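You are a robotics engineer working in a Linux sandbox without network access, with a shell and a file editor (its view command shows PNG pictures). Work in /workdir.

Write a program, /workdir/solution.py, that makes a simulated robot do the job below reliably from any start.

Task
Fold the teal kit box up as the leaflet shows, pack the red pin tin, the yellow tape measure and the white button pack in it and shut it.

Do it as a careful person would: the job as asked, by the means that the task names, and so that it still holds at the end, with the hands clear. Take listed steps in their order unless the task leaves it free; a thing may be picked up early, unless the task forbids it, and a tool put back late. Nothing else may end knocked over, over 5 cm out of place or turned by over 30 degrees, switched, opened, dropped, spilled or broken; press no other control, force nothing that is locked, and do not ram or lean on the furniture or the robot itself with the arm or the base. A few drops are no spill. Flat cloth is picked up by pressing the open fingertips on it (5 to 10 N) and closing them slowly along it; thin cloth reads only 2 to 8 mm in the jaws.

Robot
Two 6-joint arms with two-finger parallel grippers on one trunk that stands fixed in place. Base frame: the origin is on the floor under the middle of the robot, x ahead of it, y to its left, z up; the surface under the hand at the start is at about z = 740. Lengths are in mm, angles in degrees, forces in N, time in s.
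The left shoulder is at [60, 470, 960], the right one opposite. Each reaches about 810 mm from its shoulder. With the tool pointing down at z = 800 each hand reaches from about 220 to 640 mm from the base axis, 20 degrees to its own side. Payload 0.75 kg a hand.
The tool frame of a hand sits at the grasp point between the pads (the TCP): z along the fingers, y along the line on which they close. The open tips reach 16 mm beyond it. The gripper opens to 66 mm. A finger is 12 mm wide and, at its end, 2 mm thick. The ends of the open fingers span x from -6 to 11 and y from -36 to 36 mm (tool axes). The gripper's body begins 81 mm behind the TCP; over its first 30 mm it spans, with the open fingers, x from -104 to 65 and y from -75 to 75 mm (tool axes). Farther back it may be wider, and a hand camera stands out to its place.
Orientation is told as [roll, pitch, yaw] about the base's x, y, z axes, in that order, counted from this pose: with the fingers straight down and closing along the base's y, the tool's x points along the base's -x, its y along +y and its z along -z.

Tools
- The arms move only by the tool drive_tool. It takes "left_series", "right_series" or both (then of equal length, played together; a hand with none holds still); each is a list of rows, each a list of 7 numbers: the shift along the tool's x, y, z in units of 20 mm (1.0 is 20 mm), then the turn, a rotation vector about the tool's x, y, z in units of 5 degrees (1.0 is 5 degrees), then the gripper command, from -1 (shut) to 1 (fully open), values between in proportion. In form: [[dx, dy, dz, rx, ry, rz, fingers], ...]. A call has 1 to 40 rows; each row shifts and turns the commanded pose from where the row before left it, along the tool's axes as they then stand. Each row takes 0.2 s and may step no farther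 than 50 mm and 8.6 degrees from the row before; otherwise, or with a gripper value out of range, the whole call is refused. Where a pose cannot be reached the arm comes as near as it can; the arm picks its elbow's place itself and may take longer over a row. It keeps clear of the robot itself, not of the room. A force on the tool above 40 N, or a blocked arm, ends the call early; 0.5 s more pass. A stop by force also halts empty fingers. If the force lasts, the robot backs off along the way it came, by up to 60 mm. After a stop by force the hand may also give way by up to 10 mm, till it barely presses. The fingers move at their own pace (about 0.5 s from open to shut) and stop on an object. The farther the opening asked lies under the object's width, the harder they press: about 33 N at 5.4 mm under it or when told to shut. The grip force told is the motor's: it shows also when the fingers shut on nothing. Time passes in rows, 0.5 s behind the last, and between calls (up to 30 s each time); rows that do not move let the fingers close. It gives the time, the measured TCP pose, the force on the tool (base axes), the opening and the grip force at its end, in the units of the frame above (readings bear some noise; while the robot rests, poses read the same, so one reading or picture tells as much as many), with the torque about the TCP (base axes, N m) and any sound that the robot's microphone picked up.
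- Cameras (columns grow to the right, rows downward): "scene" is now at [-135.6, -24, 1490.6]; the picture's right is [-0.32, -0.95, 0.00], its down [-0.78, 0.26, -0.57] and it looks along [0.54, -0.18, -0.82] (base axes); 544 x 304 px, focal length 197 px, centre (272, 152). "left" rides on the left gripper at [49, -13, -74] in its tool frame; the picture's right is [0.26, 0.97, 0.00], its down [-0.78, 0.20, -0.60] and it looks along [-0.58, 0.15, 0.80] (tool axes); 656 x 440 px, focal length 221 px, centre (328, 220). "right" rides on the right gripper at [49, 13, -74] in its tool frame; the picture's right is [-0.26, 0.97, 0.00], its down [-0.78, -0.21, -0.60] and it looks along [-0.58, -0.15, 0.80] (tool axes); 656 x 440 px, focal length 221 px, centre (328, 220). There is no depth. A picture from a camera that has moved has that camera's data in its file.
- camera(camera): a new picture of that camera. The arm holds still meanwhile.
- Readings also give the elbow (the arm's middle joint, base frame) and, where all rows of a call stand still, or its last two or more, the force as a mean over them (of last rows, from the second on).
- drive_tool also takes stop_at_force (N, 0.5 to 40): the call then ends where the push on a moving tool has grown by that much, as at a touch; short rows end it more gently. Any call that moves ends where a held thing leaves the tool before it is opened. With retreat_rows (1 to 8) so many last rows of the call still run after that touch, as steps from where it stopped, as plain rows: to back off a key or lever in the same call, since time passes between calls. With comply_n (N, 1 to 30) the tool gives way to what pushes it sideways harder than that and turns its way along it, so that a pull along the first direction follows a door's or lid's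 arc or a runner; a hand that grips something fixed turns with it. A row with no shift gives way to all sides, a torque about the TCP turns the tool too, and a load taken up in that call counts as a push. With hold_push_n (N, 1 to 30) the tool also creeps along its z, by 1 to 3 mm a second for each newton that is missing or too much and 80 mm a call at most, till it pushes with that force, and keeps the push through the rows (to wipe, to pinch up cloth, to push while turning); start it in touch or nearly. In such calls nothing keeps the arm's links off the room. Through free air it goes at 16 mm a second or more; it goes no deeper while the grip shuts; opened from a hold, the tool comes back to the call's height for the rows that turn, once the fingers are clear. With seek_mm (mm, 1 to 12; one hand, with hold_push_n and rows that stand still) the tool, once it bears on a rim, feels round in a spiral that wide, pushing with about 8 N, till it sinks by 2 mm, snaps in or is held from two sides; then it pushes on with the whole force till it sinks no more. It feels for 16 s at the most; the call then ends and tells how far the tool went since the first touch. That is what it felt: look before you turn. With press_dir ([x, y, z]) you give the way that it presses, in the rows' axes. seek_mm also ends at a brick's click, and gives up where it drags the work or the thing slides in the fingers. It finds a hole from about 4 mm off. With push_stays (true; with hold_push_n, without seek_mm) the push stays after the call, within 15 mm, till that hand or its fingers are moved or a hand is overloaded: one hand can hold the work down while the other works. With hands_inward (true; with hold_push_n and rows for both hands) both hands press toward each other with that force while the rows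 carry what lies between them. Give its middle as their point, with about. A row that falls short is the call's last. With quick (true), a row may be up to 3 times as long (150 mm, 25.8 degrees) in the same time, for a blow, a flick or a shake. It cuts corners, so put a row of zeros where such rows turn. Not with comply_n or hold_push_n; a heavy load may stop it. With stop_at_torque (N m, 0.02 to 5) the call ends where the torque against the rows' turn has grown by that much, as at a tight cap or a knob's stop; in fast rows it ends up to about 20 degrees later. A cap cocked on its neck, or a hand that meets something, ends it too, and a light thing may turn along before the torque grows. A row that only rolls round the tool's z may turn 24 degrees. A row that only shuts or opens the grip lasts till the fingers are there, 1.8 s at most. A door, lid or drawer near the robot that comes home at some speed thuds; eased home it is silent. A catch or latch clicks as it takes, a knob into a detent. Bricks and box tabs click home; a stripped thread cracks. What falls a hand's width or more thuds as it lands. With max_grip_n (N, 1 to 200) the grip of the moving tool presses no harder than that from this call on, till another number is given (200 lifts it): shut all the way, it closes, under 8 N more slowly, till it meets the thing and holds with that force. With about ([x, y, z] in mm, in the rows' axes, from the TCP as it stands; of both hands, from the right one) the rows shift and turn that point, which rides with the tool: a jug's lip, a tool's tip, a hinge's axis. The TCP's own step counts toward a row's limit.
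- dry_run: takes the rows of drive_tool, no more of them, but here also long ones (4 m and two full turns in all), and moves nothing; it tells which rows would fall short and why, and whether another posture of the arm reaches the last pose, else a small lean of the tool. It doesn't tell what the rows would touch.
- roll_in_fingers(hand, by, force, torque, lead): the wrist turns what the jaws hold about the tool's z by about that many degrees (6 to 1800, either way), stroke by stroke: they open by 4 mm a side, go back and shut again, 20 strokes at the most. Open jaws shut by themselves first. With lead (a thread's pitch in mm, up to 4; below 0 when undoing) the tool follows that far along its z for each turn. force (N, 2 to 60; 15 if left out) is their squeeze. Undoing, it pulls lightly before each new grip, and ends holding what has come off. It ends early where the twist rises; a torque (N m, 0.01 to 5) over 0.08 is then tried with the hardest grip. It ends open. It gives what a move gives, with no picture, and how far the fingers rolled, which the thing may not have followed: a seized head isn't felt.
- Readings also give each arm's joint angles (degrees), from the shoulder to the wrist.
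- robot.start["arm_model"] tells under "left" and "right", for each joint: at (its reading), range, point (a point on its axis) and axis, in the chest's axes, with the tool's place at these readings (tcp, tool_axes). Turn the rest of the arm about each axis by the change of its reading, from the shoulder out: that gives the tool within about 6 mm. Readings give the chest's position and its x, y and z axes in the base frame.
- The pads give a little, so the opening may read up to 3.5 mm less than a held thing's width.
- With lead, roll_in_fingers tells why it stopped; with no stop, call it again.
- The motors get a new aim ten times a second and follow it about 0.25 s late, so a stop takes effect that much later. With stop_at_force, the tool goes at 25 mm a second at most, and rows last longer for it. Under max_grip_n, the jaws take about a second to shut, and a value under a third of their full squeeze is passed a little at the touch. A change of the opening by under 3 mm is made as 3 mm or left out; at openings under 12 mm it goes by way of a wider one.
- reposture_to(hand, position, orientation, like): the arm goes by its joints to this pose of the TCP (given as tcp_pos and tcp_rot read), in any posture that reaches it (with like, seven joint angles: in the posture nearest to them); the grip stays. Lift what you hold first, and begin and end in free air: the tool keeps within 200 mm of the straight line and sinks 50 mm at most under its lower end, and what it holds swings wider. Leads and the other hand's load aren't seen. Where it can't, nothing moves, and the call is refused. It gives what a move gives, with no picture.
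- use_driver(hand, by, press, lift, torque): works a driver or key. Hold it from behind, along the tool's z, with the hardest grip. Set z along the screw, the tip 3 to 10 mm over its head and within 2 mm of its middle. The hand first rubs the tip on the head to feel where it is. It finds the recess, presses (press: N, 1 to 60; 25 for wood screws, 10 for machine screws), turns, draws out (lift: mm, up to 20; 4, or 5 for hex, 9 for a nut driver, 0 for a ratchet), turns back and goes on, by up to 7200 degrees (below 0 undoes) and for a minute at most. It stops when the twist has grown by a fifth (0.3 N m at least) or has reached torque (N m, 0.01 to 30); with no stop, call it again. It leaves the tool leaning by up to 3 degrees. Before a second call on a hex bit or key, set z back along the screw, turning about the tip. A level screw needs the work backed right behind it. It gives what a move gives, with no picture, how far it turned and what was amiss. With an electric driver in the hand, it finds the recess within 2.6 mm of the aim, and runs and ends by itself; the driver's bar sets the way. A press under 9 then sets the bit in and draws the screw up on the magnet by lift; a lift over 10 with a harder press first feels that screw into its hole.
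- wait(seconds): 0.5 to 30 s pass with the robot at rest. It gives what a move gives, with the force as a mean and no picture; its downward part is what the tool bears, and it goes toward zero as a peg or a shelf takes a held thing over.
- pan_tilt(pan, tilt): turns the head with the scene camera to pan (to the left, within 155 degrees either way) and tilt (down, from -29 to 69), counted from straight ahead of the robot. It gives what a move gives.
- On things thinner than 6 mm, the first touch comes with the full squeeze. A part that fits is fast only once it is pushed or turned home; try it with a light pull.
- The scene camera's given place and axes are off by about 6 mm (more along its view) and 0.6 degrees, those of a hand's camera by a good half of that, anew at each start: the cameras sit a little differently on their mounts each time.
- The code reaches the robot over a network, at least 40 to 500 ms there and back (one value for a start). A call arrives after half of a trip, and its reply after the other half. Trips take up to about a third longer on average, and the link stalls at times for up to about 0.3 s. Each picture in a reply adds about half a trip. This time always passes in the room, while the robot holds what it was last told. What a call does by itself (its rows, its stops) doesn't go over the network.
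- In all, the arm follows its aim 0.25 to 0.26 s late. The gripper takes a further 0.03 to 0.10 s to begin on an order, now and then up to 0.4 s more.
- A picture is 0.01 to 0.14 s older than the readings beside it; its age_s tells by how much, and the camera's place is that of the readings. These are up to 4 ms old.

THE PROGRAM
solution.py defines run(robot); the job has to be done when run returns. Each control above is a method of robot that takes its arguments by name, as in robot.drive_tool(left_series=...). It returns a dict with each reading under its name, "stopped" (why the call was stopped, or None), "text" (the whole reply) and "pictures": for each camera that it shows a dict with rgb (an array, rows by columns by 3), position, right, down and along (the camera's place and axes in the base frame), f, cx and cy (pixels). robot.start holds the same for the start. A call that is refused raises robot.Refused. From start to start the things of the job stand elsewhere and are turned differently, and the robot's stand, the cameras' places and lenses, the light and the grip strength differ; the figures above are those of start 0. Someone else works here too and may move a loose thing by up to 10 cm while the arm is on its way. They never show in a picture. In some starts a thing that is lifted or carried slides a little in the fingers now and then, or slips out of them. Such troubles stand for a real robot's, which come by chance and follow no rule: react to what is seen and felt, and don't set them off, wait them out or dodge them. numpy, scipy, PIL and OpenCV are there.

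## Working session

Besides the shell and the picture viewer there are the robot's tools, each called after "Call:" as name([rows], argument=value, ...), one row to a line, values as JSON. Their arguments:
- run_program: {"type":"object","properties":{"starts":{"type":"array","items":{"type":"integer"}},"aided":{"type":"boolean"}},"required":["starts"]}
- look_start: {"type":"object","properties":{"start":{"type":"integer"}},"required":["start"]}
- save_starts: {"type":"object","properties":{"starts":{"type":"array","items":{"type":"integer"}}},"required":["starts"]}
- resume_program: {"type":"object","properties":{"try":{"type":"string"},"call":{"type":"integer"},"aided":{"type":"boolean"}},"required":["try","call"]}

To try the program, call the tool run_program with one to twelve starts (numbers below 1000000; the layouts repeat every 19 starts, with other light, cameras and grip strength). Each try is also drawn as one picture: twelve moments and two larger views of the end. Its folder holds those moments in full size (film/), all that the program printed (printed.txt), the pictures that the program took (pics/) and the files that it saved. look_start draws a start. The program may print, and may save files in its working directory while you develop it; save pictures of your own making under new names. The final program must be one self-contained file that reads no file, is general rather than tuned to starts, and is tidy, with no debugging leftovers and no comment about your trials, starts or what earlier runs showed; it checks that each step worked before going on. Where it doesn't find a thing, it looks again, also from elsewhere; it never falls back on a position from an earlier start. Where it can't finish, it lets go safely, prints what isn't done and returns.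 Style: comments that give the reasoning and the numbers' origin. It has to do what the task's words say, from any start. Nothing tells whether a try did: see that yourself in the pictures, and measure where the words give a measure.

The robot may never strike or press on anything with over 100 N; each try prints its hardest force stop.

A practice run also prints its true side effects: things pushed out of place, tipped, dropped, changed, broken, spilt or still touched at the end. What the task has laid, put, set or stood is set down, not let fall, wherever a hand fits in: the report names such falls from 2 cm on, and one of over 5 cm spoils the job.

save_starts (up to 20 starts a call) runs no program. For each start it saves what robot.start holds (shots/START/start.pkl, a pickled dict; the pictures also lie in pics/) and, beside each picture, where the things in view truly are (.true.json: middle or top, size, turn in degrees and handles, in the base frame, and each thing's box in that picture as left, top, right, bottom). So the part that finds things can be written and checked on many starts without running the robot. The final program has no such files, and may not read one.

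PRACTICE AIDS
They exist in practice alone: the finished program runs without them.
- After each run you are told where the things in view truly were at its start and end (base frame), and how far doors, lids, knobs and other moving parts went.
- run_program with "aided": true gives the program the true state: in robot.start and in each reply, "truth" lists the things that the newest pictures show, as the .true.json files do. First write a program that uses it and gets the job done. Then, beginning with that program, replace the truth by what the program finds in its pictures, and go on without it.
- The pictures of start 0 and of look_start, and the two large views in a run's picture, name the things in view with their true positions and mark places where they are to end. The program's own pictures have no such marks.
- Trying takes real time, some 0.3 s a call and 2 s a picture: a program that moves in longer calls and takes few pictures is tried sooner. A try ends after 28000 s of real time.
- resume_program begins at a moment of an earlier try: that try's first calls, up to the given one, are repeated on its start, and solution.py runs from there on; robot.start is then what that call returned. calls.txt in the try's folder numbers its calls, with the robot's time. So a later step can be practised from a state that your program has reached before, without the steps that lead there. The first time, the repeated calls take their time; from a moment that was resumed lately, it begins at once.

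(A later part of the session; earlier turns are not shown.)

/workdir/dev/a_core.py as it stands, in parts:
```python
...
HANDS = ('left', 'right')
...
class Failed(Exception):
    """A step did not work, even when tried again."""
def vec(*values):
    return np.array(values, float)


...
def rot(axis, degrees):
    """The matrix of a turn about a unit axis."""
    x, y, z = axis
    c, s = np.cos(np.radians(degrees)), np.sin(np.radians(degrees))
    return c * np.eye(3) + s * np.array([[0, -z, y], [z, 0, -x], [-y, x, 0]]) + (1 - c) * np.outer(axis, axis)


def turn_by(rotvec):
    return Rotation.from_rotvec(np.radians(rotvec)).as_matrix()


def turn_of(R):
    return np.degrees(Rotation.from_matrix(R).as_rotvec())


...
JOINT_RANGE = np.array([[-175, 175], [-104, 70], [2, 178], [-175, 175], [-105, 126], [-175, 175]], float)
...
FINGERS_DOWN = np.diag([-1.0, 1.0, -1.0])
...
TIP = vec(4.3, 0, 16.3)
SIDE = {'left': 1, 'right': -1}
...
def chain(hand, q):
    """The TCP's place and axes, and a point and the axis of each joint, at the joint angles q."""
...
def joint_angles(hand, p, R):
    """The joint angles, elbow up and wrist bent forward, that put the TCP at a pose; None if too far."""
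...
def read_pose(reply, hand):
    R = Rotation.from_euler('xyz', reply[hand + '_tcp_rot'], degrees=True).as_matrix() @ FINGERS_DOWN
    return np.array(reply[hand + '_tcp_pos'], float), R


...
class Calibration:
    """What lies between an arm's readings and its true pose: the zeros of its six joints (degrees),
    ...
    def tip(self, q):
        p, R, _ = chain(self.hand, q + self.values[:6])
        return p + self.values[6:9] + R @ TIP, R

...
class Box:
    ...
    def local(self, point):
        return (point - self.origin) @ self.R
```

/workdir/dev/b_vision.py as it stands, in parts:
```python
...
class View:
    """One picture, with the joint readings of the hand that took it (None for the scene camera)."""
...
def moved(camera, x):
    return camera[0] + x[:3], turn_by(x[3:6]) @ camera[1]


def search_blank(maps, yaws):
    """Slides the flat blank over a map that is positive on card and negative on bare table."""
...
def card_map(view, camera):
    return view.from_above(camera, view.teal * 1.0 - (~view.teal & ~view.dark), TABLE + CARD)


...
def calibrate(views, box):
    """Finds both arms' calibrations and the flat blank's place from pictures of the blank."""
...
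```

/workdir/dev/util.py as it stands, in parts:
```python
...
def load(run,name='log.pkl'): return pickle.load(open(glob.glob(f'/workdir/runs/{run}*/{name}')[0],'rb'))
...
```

```bash
cd /workdir/dev; cat > c_motion.py <<'EOF'


# ---------------------------------------------------------------------------------------------
# Moving. Plans are made for the true fingertips; the calibration turns them into joint angles,
# and the command leads those by each joint's sag and friction.
# ---------------------------------------------------------------------------------------------
FULL_OPENING = 66.0
# Motor torque for each degree that a joint is held off its command (N m).
JOINT_STIFFNESS = vec(0.75, 3.9, 3.9, 0.18, 0.65, 0.18)


class Pose:
    """Where the fingertips are to be: their middle, the tool's axes, their opening (mm), and the
    force (N) with which they are to press on what they touch there."""

    def __init__(self, p, R, opening, push=(0, 0, 0)):
        self.p, self.R, self.opening, self.push = np.array(p, float), R, opening, np.array(push, float)

    def but(self, **changes):
        return Pose(**{**vars(self), **changes})

    def shifted(self, by):
        return self.but(p=self.p + by)

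    def turned(self, axis, degrees, about):
        R = rot(axis, degrees)
        return self.but(p=about + R @ (self.p - about), R=R @ self.R)

    def finger(self, direction):
        """The tip of the finger that lies toward a direction."""
        return self.p + self.R[:, 1] * np.sign(self.R[:, 1] @ direction) * self.opening / 2

    def steps_to(self, other, step):
        """How many rows lead to another pose, at step mm a row (a degree counts as 4 mm)."""
        turn = np.linalg.norm(turn_of(other.R @ self.R.T))
        return int(np.ceil(max(np.linalg.norm(other.p - self.p), 4 * turn, abs(other.opening - self.opening) / 2,
                               np.linalg.norm(other.push - self.push), 1e-6) / step))

    def toward(self, other, share):
        return Pose(self.p + (other.p - self.p) * share, turn_by(turn_of(other.R @ self.R.T) * share) @ self.R,
                    self.opening + (other.opening - self.opening) * share, self.push + (other.push - self.push) * share)


def aim(heading, elevation, spin=0.0):
    """Tool axes for fingers that point toward a heading and so many degrees below the level. With no
    spin they close level and the hand camera is underneath; with 90 they close in an upright plane."""
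    return rot(Z, heading) @ rot(Y, elevation - 90) @ rot(Z, spin) @ FINGERS_DOWN


class Arm:
    def __init__(self, hand, reply):
        self.hand, self.cal = hand, Calibration(hand)
        # For each joint: its steady lag and its lag by friction (degrees), and how sure these are.
        self.lag = np.column_stack([np.zeros(6), [0.3, 0.65, 0.55, 0.1, 0.15, 0.4]])
        self.doubt = np.tile(np.diag([0.5, 0.2]) ** 2, (6, 1, 1))
        self.read(reply)
        self.restart(reply)

    def read(self, reply):
        self.q = joint_angles(self.hand, *read_pose(reply, self.hand))
        self.opening = reply[self.hand + '_opening']
        self.force = np.array(reply[self.hand + '_contact_force'])

    def restart(self, reply):
        """At the start and after a stop, the robot takes the measured pose as its command."""
        self.command = read_pose(reply, self.hand)
        self.goal, self.sense = self.pose, np.zeros(6)
        self.doubt[:, 0, 0] += 0.3 ** 2

    @property
    def pose(self):
        return Pose(*self.cal.tip(self.q), self.opening)

    def joints(self, pose, margin=1.0):
        q = self.cal.joints(pose.p, pose.R)
        if q is None or np.any(q < JOINT_RANGE[:, 0] + margin) or np.any(q > JOINT_RANGE[:, 1] - margin):
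            return None
        return q

    def give(self, q, force):
        """How far the joints yield to a force on the fingertips."""
        p, R, joints = chain(self.hand, q)
        return np.array([np.cross(axis, p + R @ TIP - point) @ force for point, axis in joints]) / 1000 / JOINT_STIFFNESS

    def rows(self, path):
        """The rows of drive_tool for a list of poses. Keeps track of the command that they leave."""
        rows, last = [], self.q
        for pose in path:
            q = self.joints(pose)
            if q is None:
                raise Failed(f'the {self.hand} arm does not reach {np.round(pose.p)}')
            self.sense = np.clip(self.sense + (q - last) / 0.08, -1, 1)
            self.lead = self.lag[:, 0] + self.lag[:, 1] * self.sense
            p, R, _ = chain(self.hand, q + self.lead + self.give(q, pose.push))
            shift, turn = (p - self.command[0]) @ self.command[1], turn_of(self.command[1].T @ R)
            # A row may be 50 mm and 8.6 degrees long; what is cut off here, the next row makes up for.
            share = min(1, 49 / max(np.linalg.norm(shift), 1), 8.4 / max(np.linalg.norm(turn), 1))
            self.command = (self.command[0] + self.command[1] @ shift * share, self.command[1] @ turn_by(turn * share))
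            grip = np.clip(2 * pose.opening / FULL_OPENING - 1, -1, 1)
            rows.append([float(v) for v in (*(shift * share / 20), *(turn * share / 5), grip)])
            self.doubt[:, 0, 0] += 0.04 ** 2 * np.linalg.norm(shift) / 10
            self.goal, last = pose, q
        return rows

    def learn(self, before):
        """After a move through free air, a Kalman filter takes the miss of each joint into its lags."""
        behind = joint_angles(self.hand, *self.command) - self.q
        for j in range(6):
            seen = vec(1, self.sense[j])
            surprise = behind[j] - seen @ self.lag[j]
            slid = (self.q[j] - before[j]) * self.sense[j] > 0.05
            if abs(self.sense[j]) == 1 and (slid or surprise * self.sense[j] > 0):
                gain = self.doubt[j] @ seen / (seen @ self.doubt[j] @ seen + 0.1 ** 2)
                self.lag[j] += gain * surprise
                self.lag[j, 1] = np.clip(self.lag[j, 1], 0, 1.3)
                self.doubt[j] += np.diag([0.04, 0.015]) ** 2 - np.outer(gain, seen @ self.doubt[j])


class Body:
    """The robot: both arms and the cameras."""

    def __init__(self, robot):
        self.robot, self.reply = robot, robot.start
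        self.arms = {hand: Arm(hand, robot.start) for hand in HANDS}
        self.scene_error = np.zeros(6)
        self.heard = ''

    def play(self, paths, free=False, **options):
        """Runs a list of poses, one for each row, on one or both hands. Tells whether it ran to its end."""
        count = max(map(len, paths.values()))
        paths = {hand: path + path[-1:] * (count - len(path)) for hand, path in paths.items()}
        for first in range(0, count, 40):
            before = {hand: self.arms[hand].q for hand in paths}
            series = {hand + '_series': self.arms[hand].rows(path[first:first + 40]) for hand, path in paths.items()}
            self.reply = self.robot.drive_tool(**series, **options)
            text = self.reply['text']
            self.heard += text
            for arm in self.arms.values():
                arm.read(self.reply)
            if self.reply['stopped'] or 'approached as far as' in text:
                for hand in paths:
                    self.arms[hand].restart(self.reply)
                return False
            if free:
                for hand in paths:
                    self.arms[hand].learn(before[hand])
        return True

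    def path(self, hand, poses, step):
        path, last = [], self.arms[hand].goal
        for pose in poses:
            count = last.steps_to(pose, step)
            path += [last.toward(pose, (i + 1) / count) for i in range(count)]
            last = pose
        return path

    def move(self, hand, *poses, step=4.0, **options):
        """Takes a hand through poses at step mm a row, where it may touch things."""
        return self.play({hand: self.path(hand, poses, step)}, **options)

    def fly(self, hand, *poses, step=20.0, within=None):
        """Takes a hand through poses in free air, and then closes in on the last to within so many mm."""
        arm, path = self.arms[hand], self.path(hand, poses, step)
        done = self.play({hand: path + path[-1:]}, free=True)
        for _ in range(4):
            if not done or within is None or np.linalg.norm(arm.pose.p - poses[-1].p) < within:
                break
            done = self.play({hand: [poses[-1]] * 2}, free=True)
        return done

    def look(self, name):
        picture = self.robot.camera(camera=name)['pictures'][name]
        if name not in HANDS:
            return View(name, picture)
        return View(name, picture, self.arms[name].q, self.arms[name].opening)

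    def camera(self, view):
        return self.arms[view.name].cal.camera(view.q) if view.name in HANDS else moved(view.given, self.scene_error)
EOF
cat > devtools.py <<'EOF'


# ------------------------------- development only -------------------------------
import pickle, glob, time
np.set_printoptions(suppress=True, precision=1, linewidth=200)
LOG = open('log.txt', 'w')
def log(*a): print(*a, file=LOG, flush=True)
SHORT = {'left side': 'near', 'right side': 'far', 'left front ear': 'near front ear', 'right front ear': 'far front ear', 'left back ear': 'near back ear',
         'right back ear': 'far back ear', 'front wall': 'front', 'wall top': 'top', 'inner wall': 'inner', 'back wall': 'back', 'lid': 'lid', 'left lid wing': 'near wing', 'right lid wing': 'far wing'}
class Spy:
    def __init__(s, robot, n=0):
        s.robot = robot; s.start = robot.start; s.Refused = robot.Refused; s.n = n; s.truth = robot.start.get('truth'); s.rec = []; s.last = robot.start
    def __getattr__(s, name):
        def call(**kw):
            r = getattr(s.robot, name)(**kw); s.n += 1; s.truth = r.get('truth', s.truth)
            if 'left_tcp_pos' in r: s.last = r
            s.rec.append((s.n, name, {k: v for k, v in r.items() if k not in ('pictures', 'text')}))
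            extra = [l for l in r['text'].split('\n') if not l.startswith(('t:', 'left_', 'right_', 'chest', 'left joints', 'right joints', 'head', 'taken', 'stops so far'))]
            if extra: log('   !', s.n, str(extra)[:300])
            return r
        return call
    def state(s):
        out = {}
        for t in s.truth or []:
            if t['name'] == 'teal kit box': out.update(x=t['centre'][0], y=t['centre'][1], yaw=t['yaw'], z=t['centre'][2], tilt=t['tilt'])
            elif 'now' in t: out[SHORT.get(t['name'][13:], 'tuck' if 'tuck' in t['name'] or 'flap' in t['name'] else t['name'])] = t['now']
        return out
    def brief(s):
        st = s.state(); ab = lambda k: ''.join(w[0] for w in k.split()).upper() if ' ' in k else k
        return ' '.join(f'{ab(k)}={v:g}' for k, v in sorted(st.items(), key=lambda kv: (kv[0] not in ('x', 'y', 'yaw'), kv[0])) if k in ('x', 'y', 'yaw') or (abs(v) > .5 if k != 'z' else v > 742))
def say(body, hand, tag='', box=None):
    a = body.arms[hand]; R = np.eye(3) if box is None else box.R
    log(body.robot.n, hand[0], tag, 'tip', a.pose.p if box is None else box.local(a.pose.p), 'err', (a.pose.p - a.goal.p) @ R, 'F', a.force @ R, 'o', a.opening, '|', body.robot.brief())
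def checkpoint(name, obj, body):
    r = body.robot; body.robot = None; pickle.dump((r.n, obj), open(f'ck_{name}.pkl', 'wb')); body.robot = r; log('CHECKPOINT', name, 'call', r.n)
class _U(pickle.Unpickler):
    def find_class(s, m, n): return globals()[n] if n in globals() and not m.startswith(('numpy', 'builtins')) else super().find_class(m, n)
def restore(run, name):
    return _U(open(glob.glob(f'/workdir/runs/{run}*/ck_{name}.pkl')[0], 'rb')).load()
EOF
cat > e1.py <<'EOF'
def survey(body):
    start = body.robot.start
    views = [View(n, p) if n == 'scene' else View(n, p, body.arms[n].q, body.arms[n].opening) for n, p in start['pictures'].items()]
    _, box = search_blank(sum(card_map(v, v.given) * (1 if v.name == 'scene' else .3) for v in views), np.arange(-60, 61, 3))
    park = {h: Pose((300, 380 * SIDE[h], 980), aim(0, 90), 66) for h in HANDS}
    body.fly('right', park['right'])
    views = []
    for hand in HANDS:
        s = SIDE[hand]; x = box['x']; y = box['y'] + (60 if s > 0 else -30)
        for dx, dy, z, R in [(-20, 90, 900, aim(-90 * s, 90, 15 * s)), (-20, 20, 850, aim(-80 * s, 60, 90 * s)), (-40, 20, 870, aim(0, 105)), (10, 20, 850, aim(-60 * s, 55, -100 * s)), (-10, 60, 850, aim(-90 * s, 80))]:
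            pose = Pose((max(x + dx, 290), y + dy * s, z), R, 66)
            if body.arms[hand].joints(pose, 4) is None: log('skip', hand, dx, dy); continue
            body.fly(hand, pose); say(body, hand); views.append(body.look(hand))
        body.fly(hand, park[hand])
    views.append(body.look('scene'))
    cals, body.scene_error, box, res = calibrate(views, box)
    for h in HANDS: body.arms[h].cal = cals[h]; body.arms[h].goal = body.arms[h].pose; log(cals[h].values)
    log(box['x'], box['y'], box['yaw'], [(len(r), np.median(abs(r)).round(2).item()) for r in res])
    return box
def run(robot):
    body = Body(Spy(robot)); box = survey(body)
    checkpoint('survey', (body, box), body)
    for h, P, R in (('left', (330, 480, 740), aim(0, 90)), ('right', (260, -50, 743), aim(70, 55))):
        a = body.arms[h]; P = vec(*P); pose = Pose(P + 15 * Z, R, 0)
        body.fly(h, pose.shifted(60 * Z), pose, within=1); say(body, h)
        for z in (8, 4, 2, 1, 0, -1, -2): body.fly(h, pose.but(p=P + z * Z)) if z > 1 else body.move(h, pose.but(p=P + z * Z)); say(body, h)
        if h == 'left':
            pose = pose.but(p=P, push=(0, 0, -15)); body.move(h, pose); say(body, h)
            for d in (3 * Y, 6 * Y, 0 * Y, -3 * Y, -6 * Y, 0 * Y, 4 * X, 8 * X, -4 * X, -8 * X):
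                body.move(h, pose.but(push=pose.push + d / 3)); say(body, h, d); log('   dq', (joint_angles(h, *a.command) - a.q - a.lag[:, 0]).round(2).tolist(), a.give(a.q, a.goal.push).round(2).tolist())
        body.move(h, Pose(P + 60 * Z, R, 0)); log(a.lag.T.round(2).tolist())
EOF
cat > build.sh <<'EOF'
#!/bin/bash
cd /workdir/dev; cat a_core.py b_vision.py c_motion.py $(ls d_*.py 2>/dev/null) devtools.py "$@" > ../solution.py; python3 -m py_compile ../solution.py
EOF
chmod +x build.sh; ./build.sh e1.py
```

```text
(no output)
```

Call:
run_program(starts=[16], aided=true)

```text
start 16: the program crashed; ended at 51 s after 20 calls; force stops 0; side effects: none; picture: runs/007_start16/film.png
truly, at the start (base frame, mm): teal kit box middle [385.0, 117.0, 741.0], turned -4.0 degrees; red pin tin middle [295.0, -157.0, 759.0], turned -118.0 degrees; teal kit box inside top [385.0, 119.0, 743.0], turned -4.0 degrees; yellow tape measure middle [372.0, -203.0, 758.0], turned -141.0 degrees; white button pack middle [449.0, -249.0, 759.0], turned -125.0 degrees; teal kit box left side middle [270.0, 126.0, 741.0], turned to 0.0 degrees (shut 90.0, open 0.0); teal kit box left front ear middle [263.0, 24.0, 741.0], turned to -0.0 degrees (shut 90.0, open 0.0); teal kit box left back ear middle [278.0, 227.0, 741.0], turned to 0.0 degrees (shut 90.0, open 0.0); teal kit box front wall middle [377.0, 15.0, 741.0], turned to -0.0 degrees (shut 90.0, open 0.0); notions board middle [372.0, -203.0, 744.0], turned -121.0 degrees; teal kit box inner wall middle [373.0, -42.0, 741.0], turned to -0.0 degrees (shut 90.0, open 0.0); teal kit box wall top middle [375.0, -14.0, 741.0], turned to -0.0 degrees (shut 90.0, open 0.0); teal kit box back wall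 middle [393.0, 219.0, 741.0], turned to -0.0 degrees (shut 90.0, open 0.0); teal kit box left lid wing middle [296.0, 327.0, 741.0], turned to 0.0 degrees (shut 90.0, open 0.0); teal kit box right side middle [499.0, 108.0, 741.0], turned to 0.0 degrees (shut 90.0, open 0.0); teal kit box lid middle [400.0, 316.0, 741.0], turned to 0.0 degrees (shut 90.0, open 0.0)
truly, at the end (base frame, mm): teal kit box middle [385.0, 117.0, 741.0], turned -4.0 degrees; red pin tin middle [295.0, -157.0, 759.0], turned -118.0 degrees; teal kit box inside top [385.0, 119.0, 743.0], turned -4.0 degrees; yellow tape measure middle [372.0, -203.0, 758.0], turned -141.0 degrees; white button pack middle [449.0, -249.0, 759.0], turned -125.0 degrees; teal kit box left lid wing middle [296.0, 327.0, 741.0], turned to 0.0 degrees (shut 90.0, open 0.0); teal kit box lid flap middle [407.0, 408.0, 741.0], turned to 0.0 degrees (shut 90.0, open 0.0); teal kit box lid middle [400.0, 316.0, 741.0], turned to 0.0 degrees (shut 90.0, open 0.0); teal kit box left back ear middle [278.0, 227.0, 741.0], turned to 0.0 degrees (shut 90.0, open 0.0); notions board middle [372.0, -203.0, 744.0], turned -121.0 degrees; teal kit box back wall middle [393.0, 219.0, 741.0], turned to -0.0 degrees (shut 90.0, open 0.0); teal kit box right lid wing middle [504.0, 311.0, 741.0], turned to 0.0 degrees (shut 90.0, open 0.0); teal kit box left side middle [270.0, 126.0, 741.0], turned to 0.0 degrees (shut 90.0, open 0.0); teal kit box right back ear middle [507.0, 210.0, 741.0], turned to 0.0 degrees (shut 90.0, open 0.0); teal kit box right side middle [499.0, 108.0, 741.0], turned to 0.0 degrees (shut 90.0, open 0.0); teal kit box inner wall middle [373.0, -42.0, 741.0], turned to -0.0 degrees (shut 90.0,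 open 0.0)
truly, parts that move: teal kit box left side turns from 90 (shut) to 0 (open) degrees: 0 at the start, 0 to 0 on the way, 0 at the end; teal kit box left front ear turns from 90 (shut) to 0 (open) degrees: -0 at the start, -0 to -0 on the way, -0 at the end; teal kit box left back ear turns from 90 (shut) to 0 (open) degrees: 0 at the start, 0 to 0 on the way, 0 at the end; teal kit box front wall turns from 90 (shut) to 0 (open) degrees: -0 at the start, -0 to -0 on the way, -0 at the end; teal kit box inner wall turns from 90 (shut) to 0 (open) degrees: -0 at the start, -0 to -0 on the way, -0 at the end; teal kit box wall top turns from 90 (shut) to 0 (open) degrees: -0 at the start, -0 to -0 on the way, -0 at the end; teal kit box back wall turns from 90 (shut) to 0 (open) degrees: -0 at the start, -0 to -0 on the way, -0 at the end; teal kit box left lid wing turns from 90 (shut) to 0 (open) degrees: 0 at the start, 0 to 0 on the way, 0 at the end
Traceback (most recent call last):
  File "solution.py", line 734, in run
    checkpoint('survey', (body, box), body)
    ~~~~~~~~~~^^^^^^^^^^^^^^^^^^^^^^^^^^^^^
  File "solution.py", line 708, in checkpoint
    r = body.robot; body.robot = None; pickle.dump((r.n, obj), open(f'ck_{name}.pkl', 'wb')); body.robot = r; log('CHECKPOINT', name, 'call', r.n)
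                                       ~~~~~~~~~~~^^^^^^^^^^^^^^^^^^^^^^^^^^^^^^^^^^^^^^^^^^
_pickle.PicklingError: Can't pickle <class '<run_path>.Body'>: import of module '<run_path>' failed
```

```bash
cd /workdir/dev; cat > lg <<'EOF'
#!/bin/bash
d=$(ls -d /workdir/runs/${1:-}* | tail -1); echo $d; sed 's/  */ /g; s/\[ /[/g; s/ \]/]/g' $d/log.txt | cut -c1-${2:-260}; tail -c 1500 $d/printed.txt
EOF
chmod +x lg; ./lg | sed 's/| x=385 y=117 yaw=-4//'
```

```text
/workdir/runs/007_start16
2 l tip [362.6 262.3 896.7] err [-1.4 0.3 -3.3] F [0. -0.7 3.2] o 66.0 
4 l tip [361.3 190.6 847.6] err [-2.7 -1.4 -2.4] F [1.4 -0.5 1.4] o 66.0 
6 l tip [346.3 190.8 872.4] err [2.3 -1.2 2.4] F [-5.4 4.4 1.] o 66.0 
skip left 10 20
8 l tip [374.2 231.6 851.5] err [0.2 -0.4 1.5] F [5.7 -3.8 -1.4] o 66.0 
11 r tip [362.3 -5.4 897.5] err [-1.7 2.6 -2.5] F [-5.1 -9.2 -1.3] o 66.0 
13 r tip [362.2 61.4 842.4] err [-1.8 -0.6 -7.6] F [6. 7.9 -2.4] o 66.0 
skip right -40 20
15 r tip [391.8 62.8 849.2] err [-2.2 0.8 -0.8] F [4.4 8.4 -2.2] o 66.0 
17 r tip [373.3 20.5 853.] err [-0.7 -1.5 3.] F [-7.1 -9.8 0.1] o 66.0 
[-0.6 0.2 -0.6 2.4 1.1 2.3 3.7 3. 0.2 -1. 3.1 -2.2 -0.4 -0.4 0.1]
[0.3 0.7 -1.2 -0.3 1.1 0.8 3.6 -2.4 1.6 1.3 0.1 2.6 -0.1 -0.1 -0.1]
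386.4553258368909 116.26124044761511 -4.541202028981918 [(211, 0.1), (177, 0.14), (218, 0.16), (187, 0.28), (247, 0.14), (183, 0.16), (191, 0.14), (233, 0.09), (329, 0.15)]
Traceback (most recent call last):
  File "solution.py", line 734, in run
    checkpoint('survey', (body, box), body)
    ~~~~~~~~~~^^^^^^^^^^^^^^^^^^^^^^^^^^^^^
  File "solution.py", line 708, in checkpoint
    r = body.robot; body.robot = None; pickle.dump((r.n, obj), open(f'ck_{name}.pkl', 'wb')); body.robot = r; log('CHECKPOINT', name, 'call', r.n)
                                       ~~~~~~~~~~~^^^^^^^^^^^^^^^^^^^^^^^^^^^^^^^^^^^^^^^^^^
_pickle.PicklingError: Can't pickle <class '<run_path>.Body'>: import of module '<run_path>' failed
```

```bash
cd /workdir/dev; ls; cat a_core.py
```

```text
a_core.py
b_vision.py
ba.py
build.sh
c_motion.py
cal.py
devtools.py
e1.py
env.py
fing.py
hinges.py
kin.py
lg
lib0.py
mont.py
rect.py
rob0.py
t1.py
t2.py
t3.py
t4.py
test1.py
trk.py
trk2.py
trueposes.npy
util.py
import cv2
import numpy as np
from scipy.ndimage import map_coordinates
from scipy.optimize import least_squares
from scipy.spatial.transform import Rotation

X, Y, Z = np.eye(3)
HANDS = ('left', 'right')
TABLE = 740.0


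class Failed(Exception):
    """A step did not work, even when tried again."""


def vec(*values):
    return np.array(values, float)


def unit(v):
    return np.asarray(v, float) / np.linalg.norm(v)


def rot(axis, degrees):
    """The matrix of a turn about a unit axis."""
    x, y, z = axis
    c, s = np.cos(np.radians(degrees)), np.sin(np.radians(degrees))
    return c * np.eye(3) + s * np.array([[0, -z, y], [z, 0, -x], [-y, x, 0]]) + (1 - c) * np.outer(axis, axis)


def turn_by(rotvec):
    return Rotation.from_rotvec(np.radians(rotvec)).as_matrix()


def turn_of(R):
    return np.degrees(Rotation.from_matrix(R).as_rotvec())


def wrap(degrees):
    return (degrees + 180.0) % 360.0 - 180.0


# ---------------------------------------------------------------------------------------------
# The arms. Link lengths and joint ranges are those of robot.start["arm_model"].
# ---------------------------------------------------------------------------------------------
UPPER_ARM = vec(59.55, 0, 300)
FOREARM = 300.0
WRIST_TO_TCP = 199.8
JOINT_RANGE = np.array([[-175, 175], [-104, 70], [2, 178], [-175, 175], [-105, 126], [-175, 175]], float)
FLANGE = np.array([[0, 0, 1], [0, 1, 0], [-1, 0, 0]], float)
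FINGERS_DOWN = np.diag([-1.0, 1.0, -1.0])
# The middle of the fingers' ends in the tool frame. All poses of the plan are poses of this point.
TIP = vec(4.3, 0, 16.3)
SIDE = {'left': 1, 'right': -1}


def shoulder(hand):
    return vec(60, 470 * SIDE[hand], 960)


def chain(hand, q):
    """The TCP's place and axes, and a point and the axis of each joint, at the joint angles q."""
    s, p = SIDE[hand], shoulder(hand)
    R = rot(Z, -s * q[0]) @ rot(Y, q[1])
    joints = [(p, -s * Z), (p, R[:, 1])]
    p, R = p + R @ UPPER_ARM, R @ rot(Y, q[2] - 90)
    joints.append((p, R[:, 1]))
    p, R = p + FOREARM * R[:, 0], R @ rot(X, -s * q[3])
    joints += [(p, -s * R[:, 0]), (p, R[:, 1])]
    R = R @ rot(Y, q[4]) @ rot(X, -s * q[5])
    joints.append((p, -s * R[:, 0]))
    return p + WRIST_TO_TCP * R[:, 0], R @ FLANGE, joints


def joint_angles(hand, p, R):
    """The joint angles, elbow up and wrist bent forward, that put the TCP at a pose; None if too far."""
    s = SIDE[hand]
    w = p - WRIST_TO_TCP * R[:, 2] - shoulder(hand)
    a, b, d = np.linalg.norm(UPPER_ARM), FOREARM, np.linalg.norm(w)
    if not 20 < d < a + b:
        return None
    heading = np.degrees(np.arctan2(w[1], w[0]))
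    rise = np.arctan2(w[2], np.hypot(w[0], w[1]))
    upper = np.degrees(rise + np.arccos((a * a + d * d - b * b) / (2 * a * d)))
    fore = np.degrees(rise - np.arccos((b * b + d * d - a * a) / (2 * b * d)))
    lift = 90 - upper - np.degrees(np.arctan2(UPPER_ARM[0], UPPER_ARM[2]))
    M = (rot(Z, heading) @ rot(Y, -fore)).T @ R @ FLANGE.T
    roll, bend, spin = np.degrees([np.arctan2(M[1, 0], -M[2, 0]), np.arccos(np.clip(M[0, 0], -1, 1)),
                                   np.arctan2(M[0, 1], M[0, 2])])
    return vec(-s * heading, lift, 90 - fore - lift, -s * roll, bend, -s * spin)


def read_pose(reply, hand):
    R = Rotation.from_euler('xyz', reply[hand + '_tcp_rot'], degrees=True).as_matrix() @ FINGERS_DOWN
    return np.array(reply[hand + '_tcp_pos'], float), R


def tool_axes(along, closing):
    """Tool axes with the fingers pointing along one direction and closing (nearly) along another."""
    z = unit(along)
    y = unit(closing - z * (z @ closing))
    return np.column_stack([np.cross(y, z), y, z])


class Calibration:
    """What lies between an arm's readings and its true pose: the zeros of its six joints (degrees),
    a shift of its foot (mm), and the shift and turn of the camera on its mount."""
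    SPREAD = np.r_[[2.5] * 6, [5.0] * 3, [3.0] * 3, [0.3] * 3]

    def __init__(self, hand, values=None):
        self.hand = hand
        self.values = np.zeros(15) if values is None else values

    def tip(self, q):
        p, R, _ = chain(self.hand, q + self.values[:6])
        return p + self.values[6:9] + R @ TIP, R

    def joints(self, p, R):
        q = joint_angles(self.hand, p - R @ TIP - self.values[6:9], R)
        return None if q is None else q - self.values[:6]

    def mount(self):
        """The camera's place and its axes (right, down, along) in the tool frame, as the task gives them."""
        s = SIDE[self.hand]
        along = unit(vec(-0.575, 0.1525 * s, 0.8038))
        right = unit(np.cross(along, Z) * -1)
        axes = np.column_stack([-right, np.cross(along, -right), along])
        return vec(49, -13 * s, -73.8) + self.values[9:12], turn_by(self.values[12:]) @ axes

    def camera(self, q):
        p, R = self.tip(q)
        place, axes = self.mount()
        return p + R @ (place - TIP), R @ axes


# ---------------------------------------------------------------------------------------------
# The box. Its frame has u across the blank, v from the front wall toward the lid, and its origin
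# on the table under the middle of the floor. The outlines are measured on the flat blank (mm).
# ---------------------------------------------------------------------------------------------
CARD = 2.9
HALF_WIDTH, HALF_DEPTH, WALL = 89.0, 76.6, 51.0
EAR_CREASE, EAR_END = 73.3, 132.5
TOP_CREASE, INNER_CREASE, INNER_END = -127.7, -134.4, -182.7
LID_CREASE, TUCK_CREASE, TUCK_END = 127.6, 271.3, 315.4
WING_CREASE, WING_END = 84.5, 127.7


class Panel:
    """A stiff piece of the blank. It turns about a crease that runs through a point, and lies on
    the outward side of it; a positive angle lifts it off the table."""

    def __init__(self, name, parent, crease, outward, outline):
        self.name, self.parent = name, parent
        self.crease, self.outward = vec(*crease, CARD / 2), vec(*outward, 0)
        self.axis = np.cross(self.outward, Z)
        outline = np.array(outline, float)
        area = np.sum(outline[:, 0] * np.roll(outline[:, 1], -1) - outline[:, 1] * np.roll(outline[:, 0], -1))
        self.outline = outline if area > 0 else outline[::-1]


def make_panels():
    def both(half):
        return half + [(-u, v) for u, v in half[::-1]]

    panels = [
        Panel('floor', None, (0, 0), (0, 0), both([(89.8, -HALF_DEPTH), (89.8, HALF_DEPTH)])),
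        Panel('front', 'floor', (0, -HALF_DEPTH), (0, -1), both([(89.8, TOP_CREASE), (89.8, -HALF_DEPTH)])),
        Panel('top', 'front', (0, TOP_CREASE), (0, -1), both([(89.8, INNER_CREASE), (89.8, TOP_CREASE)])),
        Panel('inner', 'top', (0, INNER_CREASE), (0, -1), both([(83.2, INNER_END), (86.1, INNER_CREASE)])),
        Panel('back', 'floor', (0, HALF_DEPTH), (0, 1), both([(89.8, HALF_DEPTH), (89.8, LID_CREASE)])),
        Panel('lid', 'back', (0, LID_CREASE), (0, 1), both([(85, LID_CREASE), (85, TUCK_CREASE)])),
        Panel('tuck', 'lid', (0, TUCK_CREASE), (0, 1), both([(80.3, TUCK_CREASE), (68.2, TUCK_END)]))]
    for name, s in (('far', 1), ('near', -1)):
        panels.append(Panel(name, 'floor', (s * HALF_WIDTH, 0), (s, 0), [
            (s * u, v) for u, v in [(HALF_WIDTH, -74), (140, -74), (140, 74), (HALF_WIDTH, 74)]]))
        for end, t in (('front', -1), ('back', 1)):
            panels.append(Panel(f'{name} {end} ear', name, (0, t * EAR_CREASE), (0, t), [
                (s * u, t * v) for u, v in [(91.7, EAR_CREASE), (138.1, EAR_CREASE), (138.1, 112.7),
                                            (128.1, EAR_END), (91.7, EAR_END)]]))
        panels.append(Panel(f'{name} wing', 'lid', (s * WING_CREASE, 0), (s, 0), [
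            (s * u, v) for u, v in [(WING_CREASE, 135.2), (96.8, 138.9), (108.8, 150), (118.1, 164.4),
                                    (WING_END, 181.5), (WING_END, 248.8), (WING_CREASE, 265.9)]]))
    return {panel.name: panel for panel in panels}


PANELS = make_panels()


class Box:
    """Where the box lies (x, y, yaw) and how far each crease is folded (degrees), by name."""

    def __init__(self, state):
        self.state = {**{name: 0.0 for name in PANELS if name != 'floor'}, **state}
        self.R = rot(Z, self.state['yaw'])
        self.origin = vec(self.state['x'], self.state['y'], TABLE)
        self._frames = {'floor': (self.origin, self.R)}

    def __getitem__(self, name):
        return self.state[name]

    def but(self, changes):
        return Box({**self.state, **changes})

    def frame(self, name):
        """The shift and turn that take a point of the flat blank to its place on this panel."""
        if name not in self._frames:
            panel = PANELS[name]
            p, R = self.frame(panel.parent)
            turned = R @ rot(panel.axis, self.state[name])
            self._frames[name] = (p + (R - turned) @ panel.crease, turned)
        return self._frames[name]

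    def at(self, u, v, height=0.0, panel='floor'):
        p, R = self.frame(panel)
        return p + R @ vec(u, v, height)

    def local(self, point):
        return (point - self.origin) @ self.R
```

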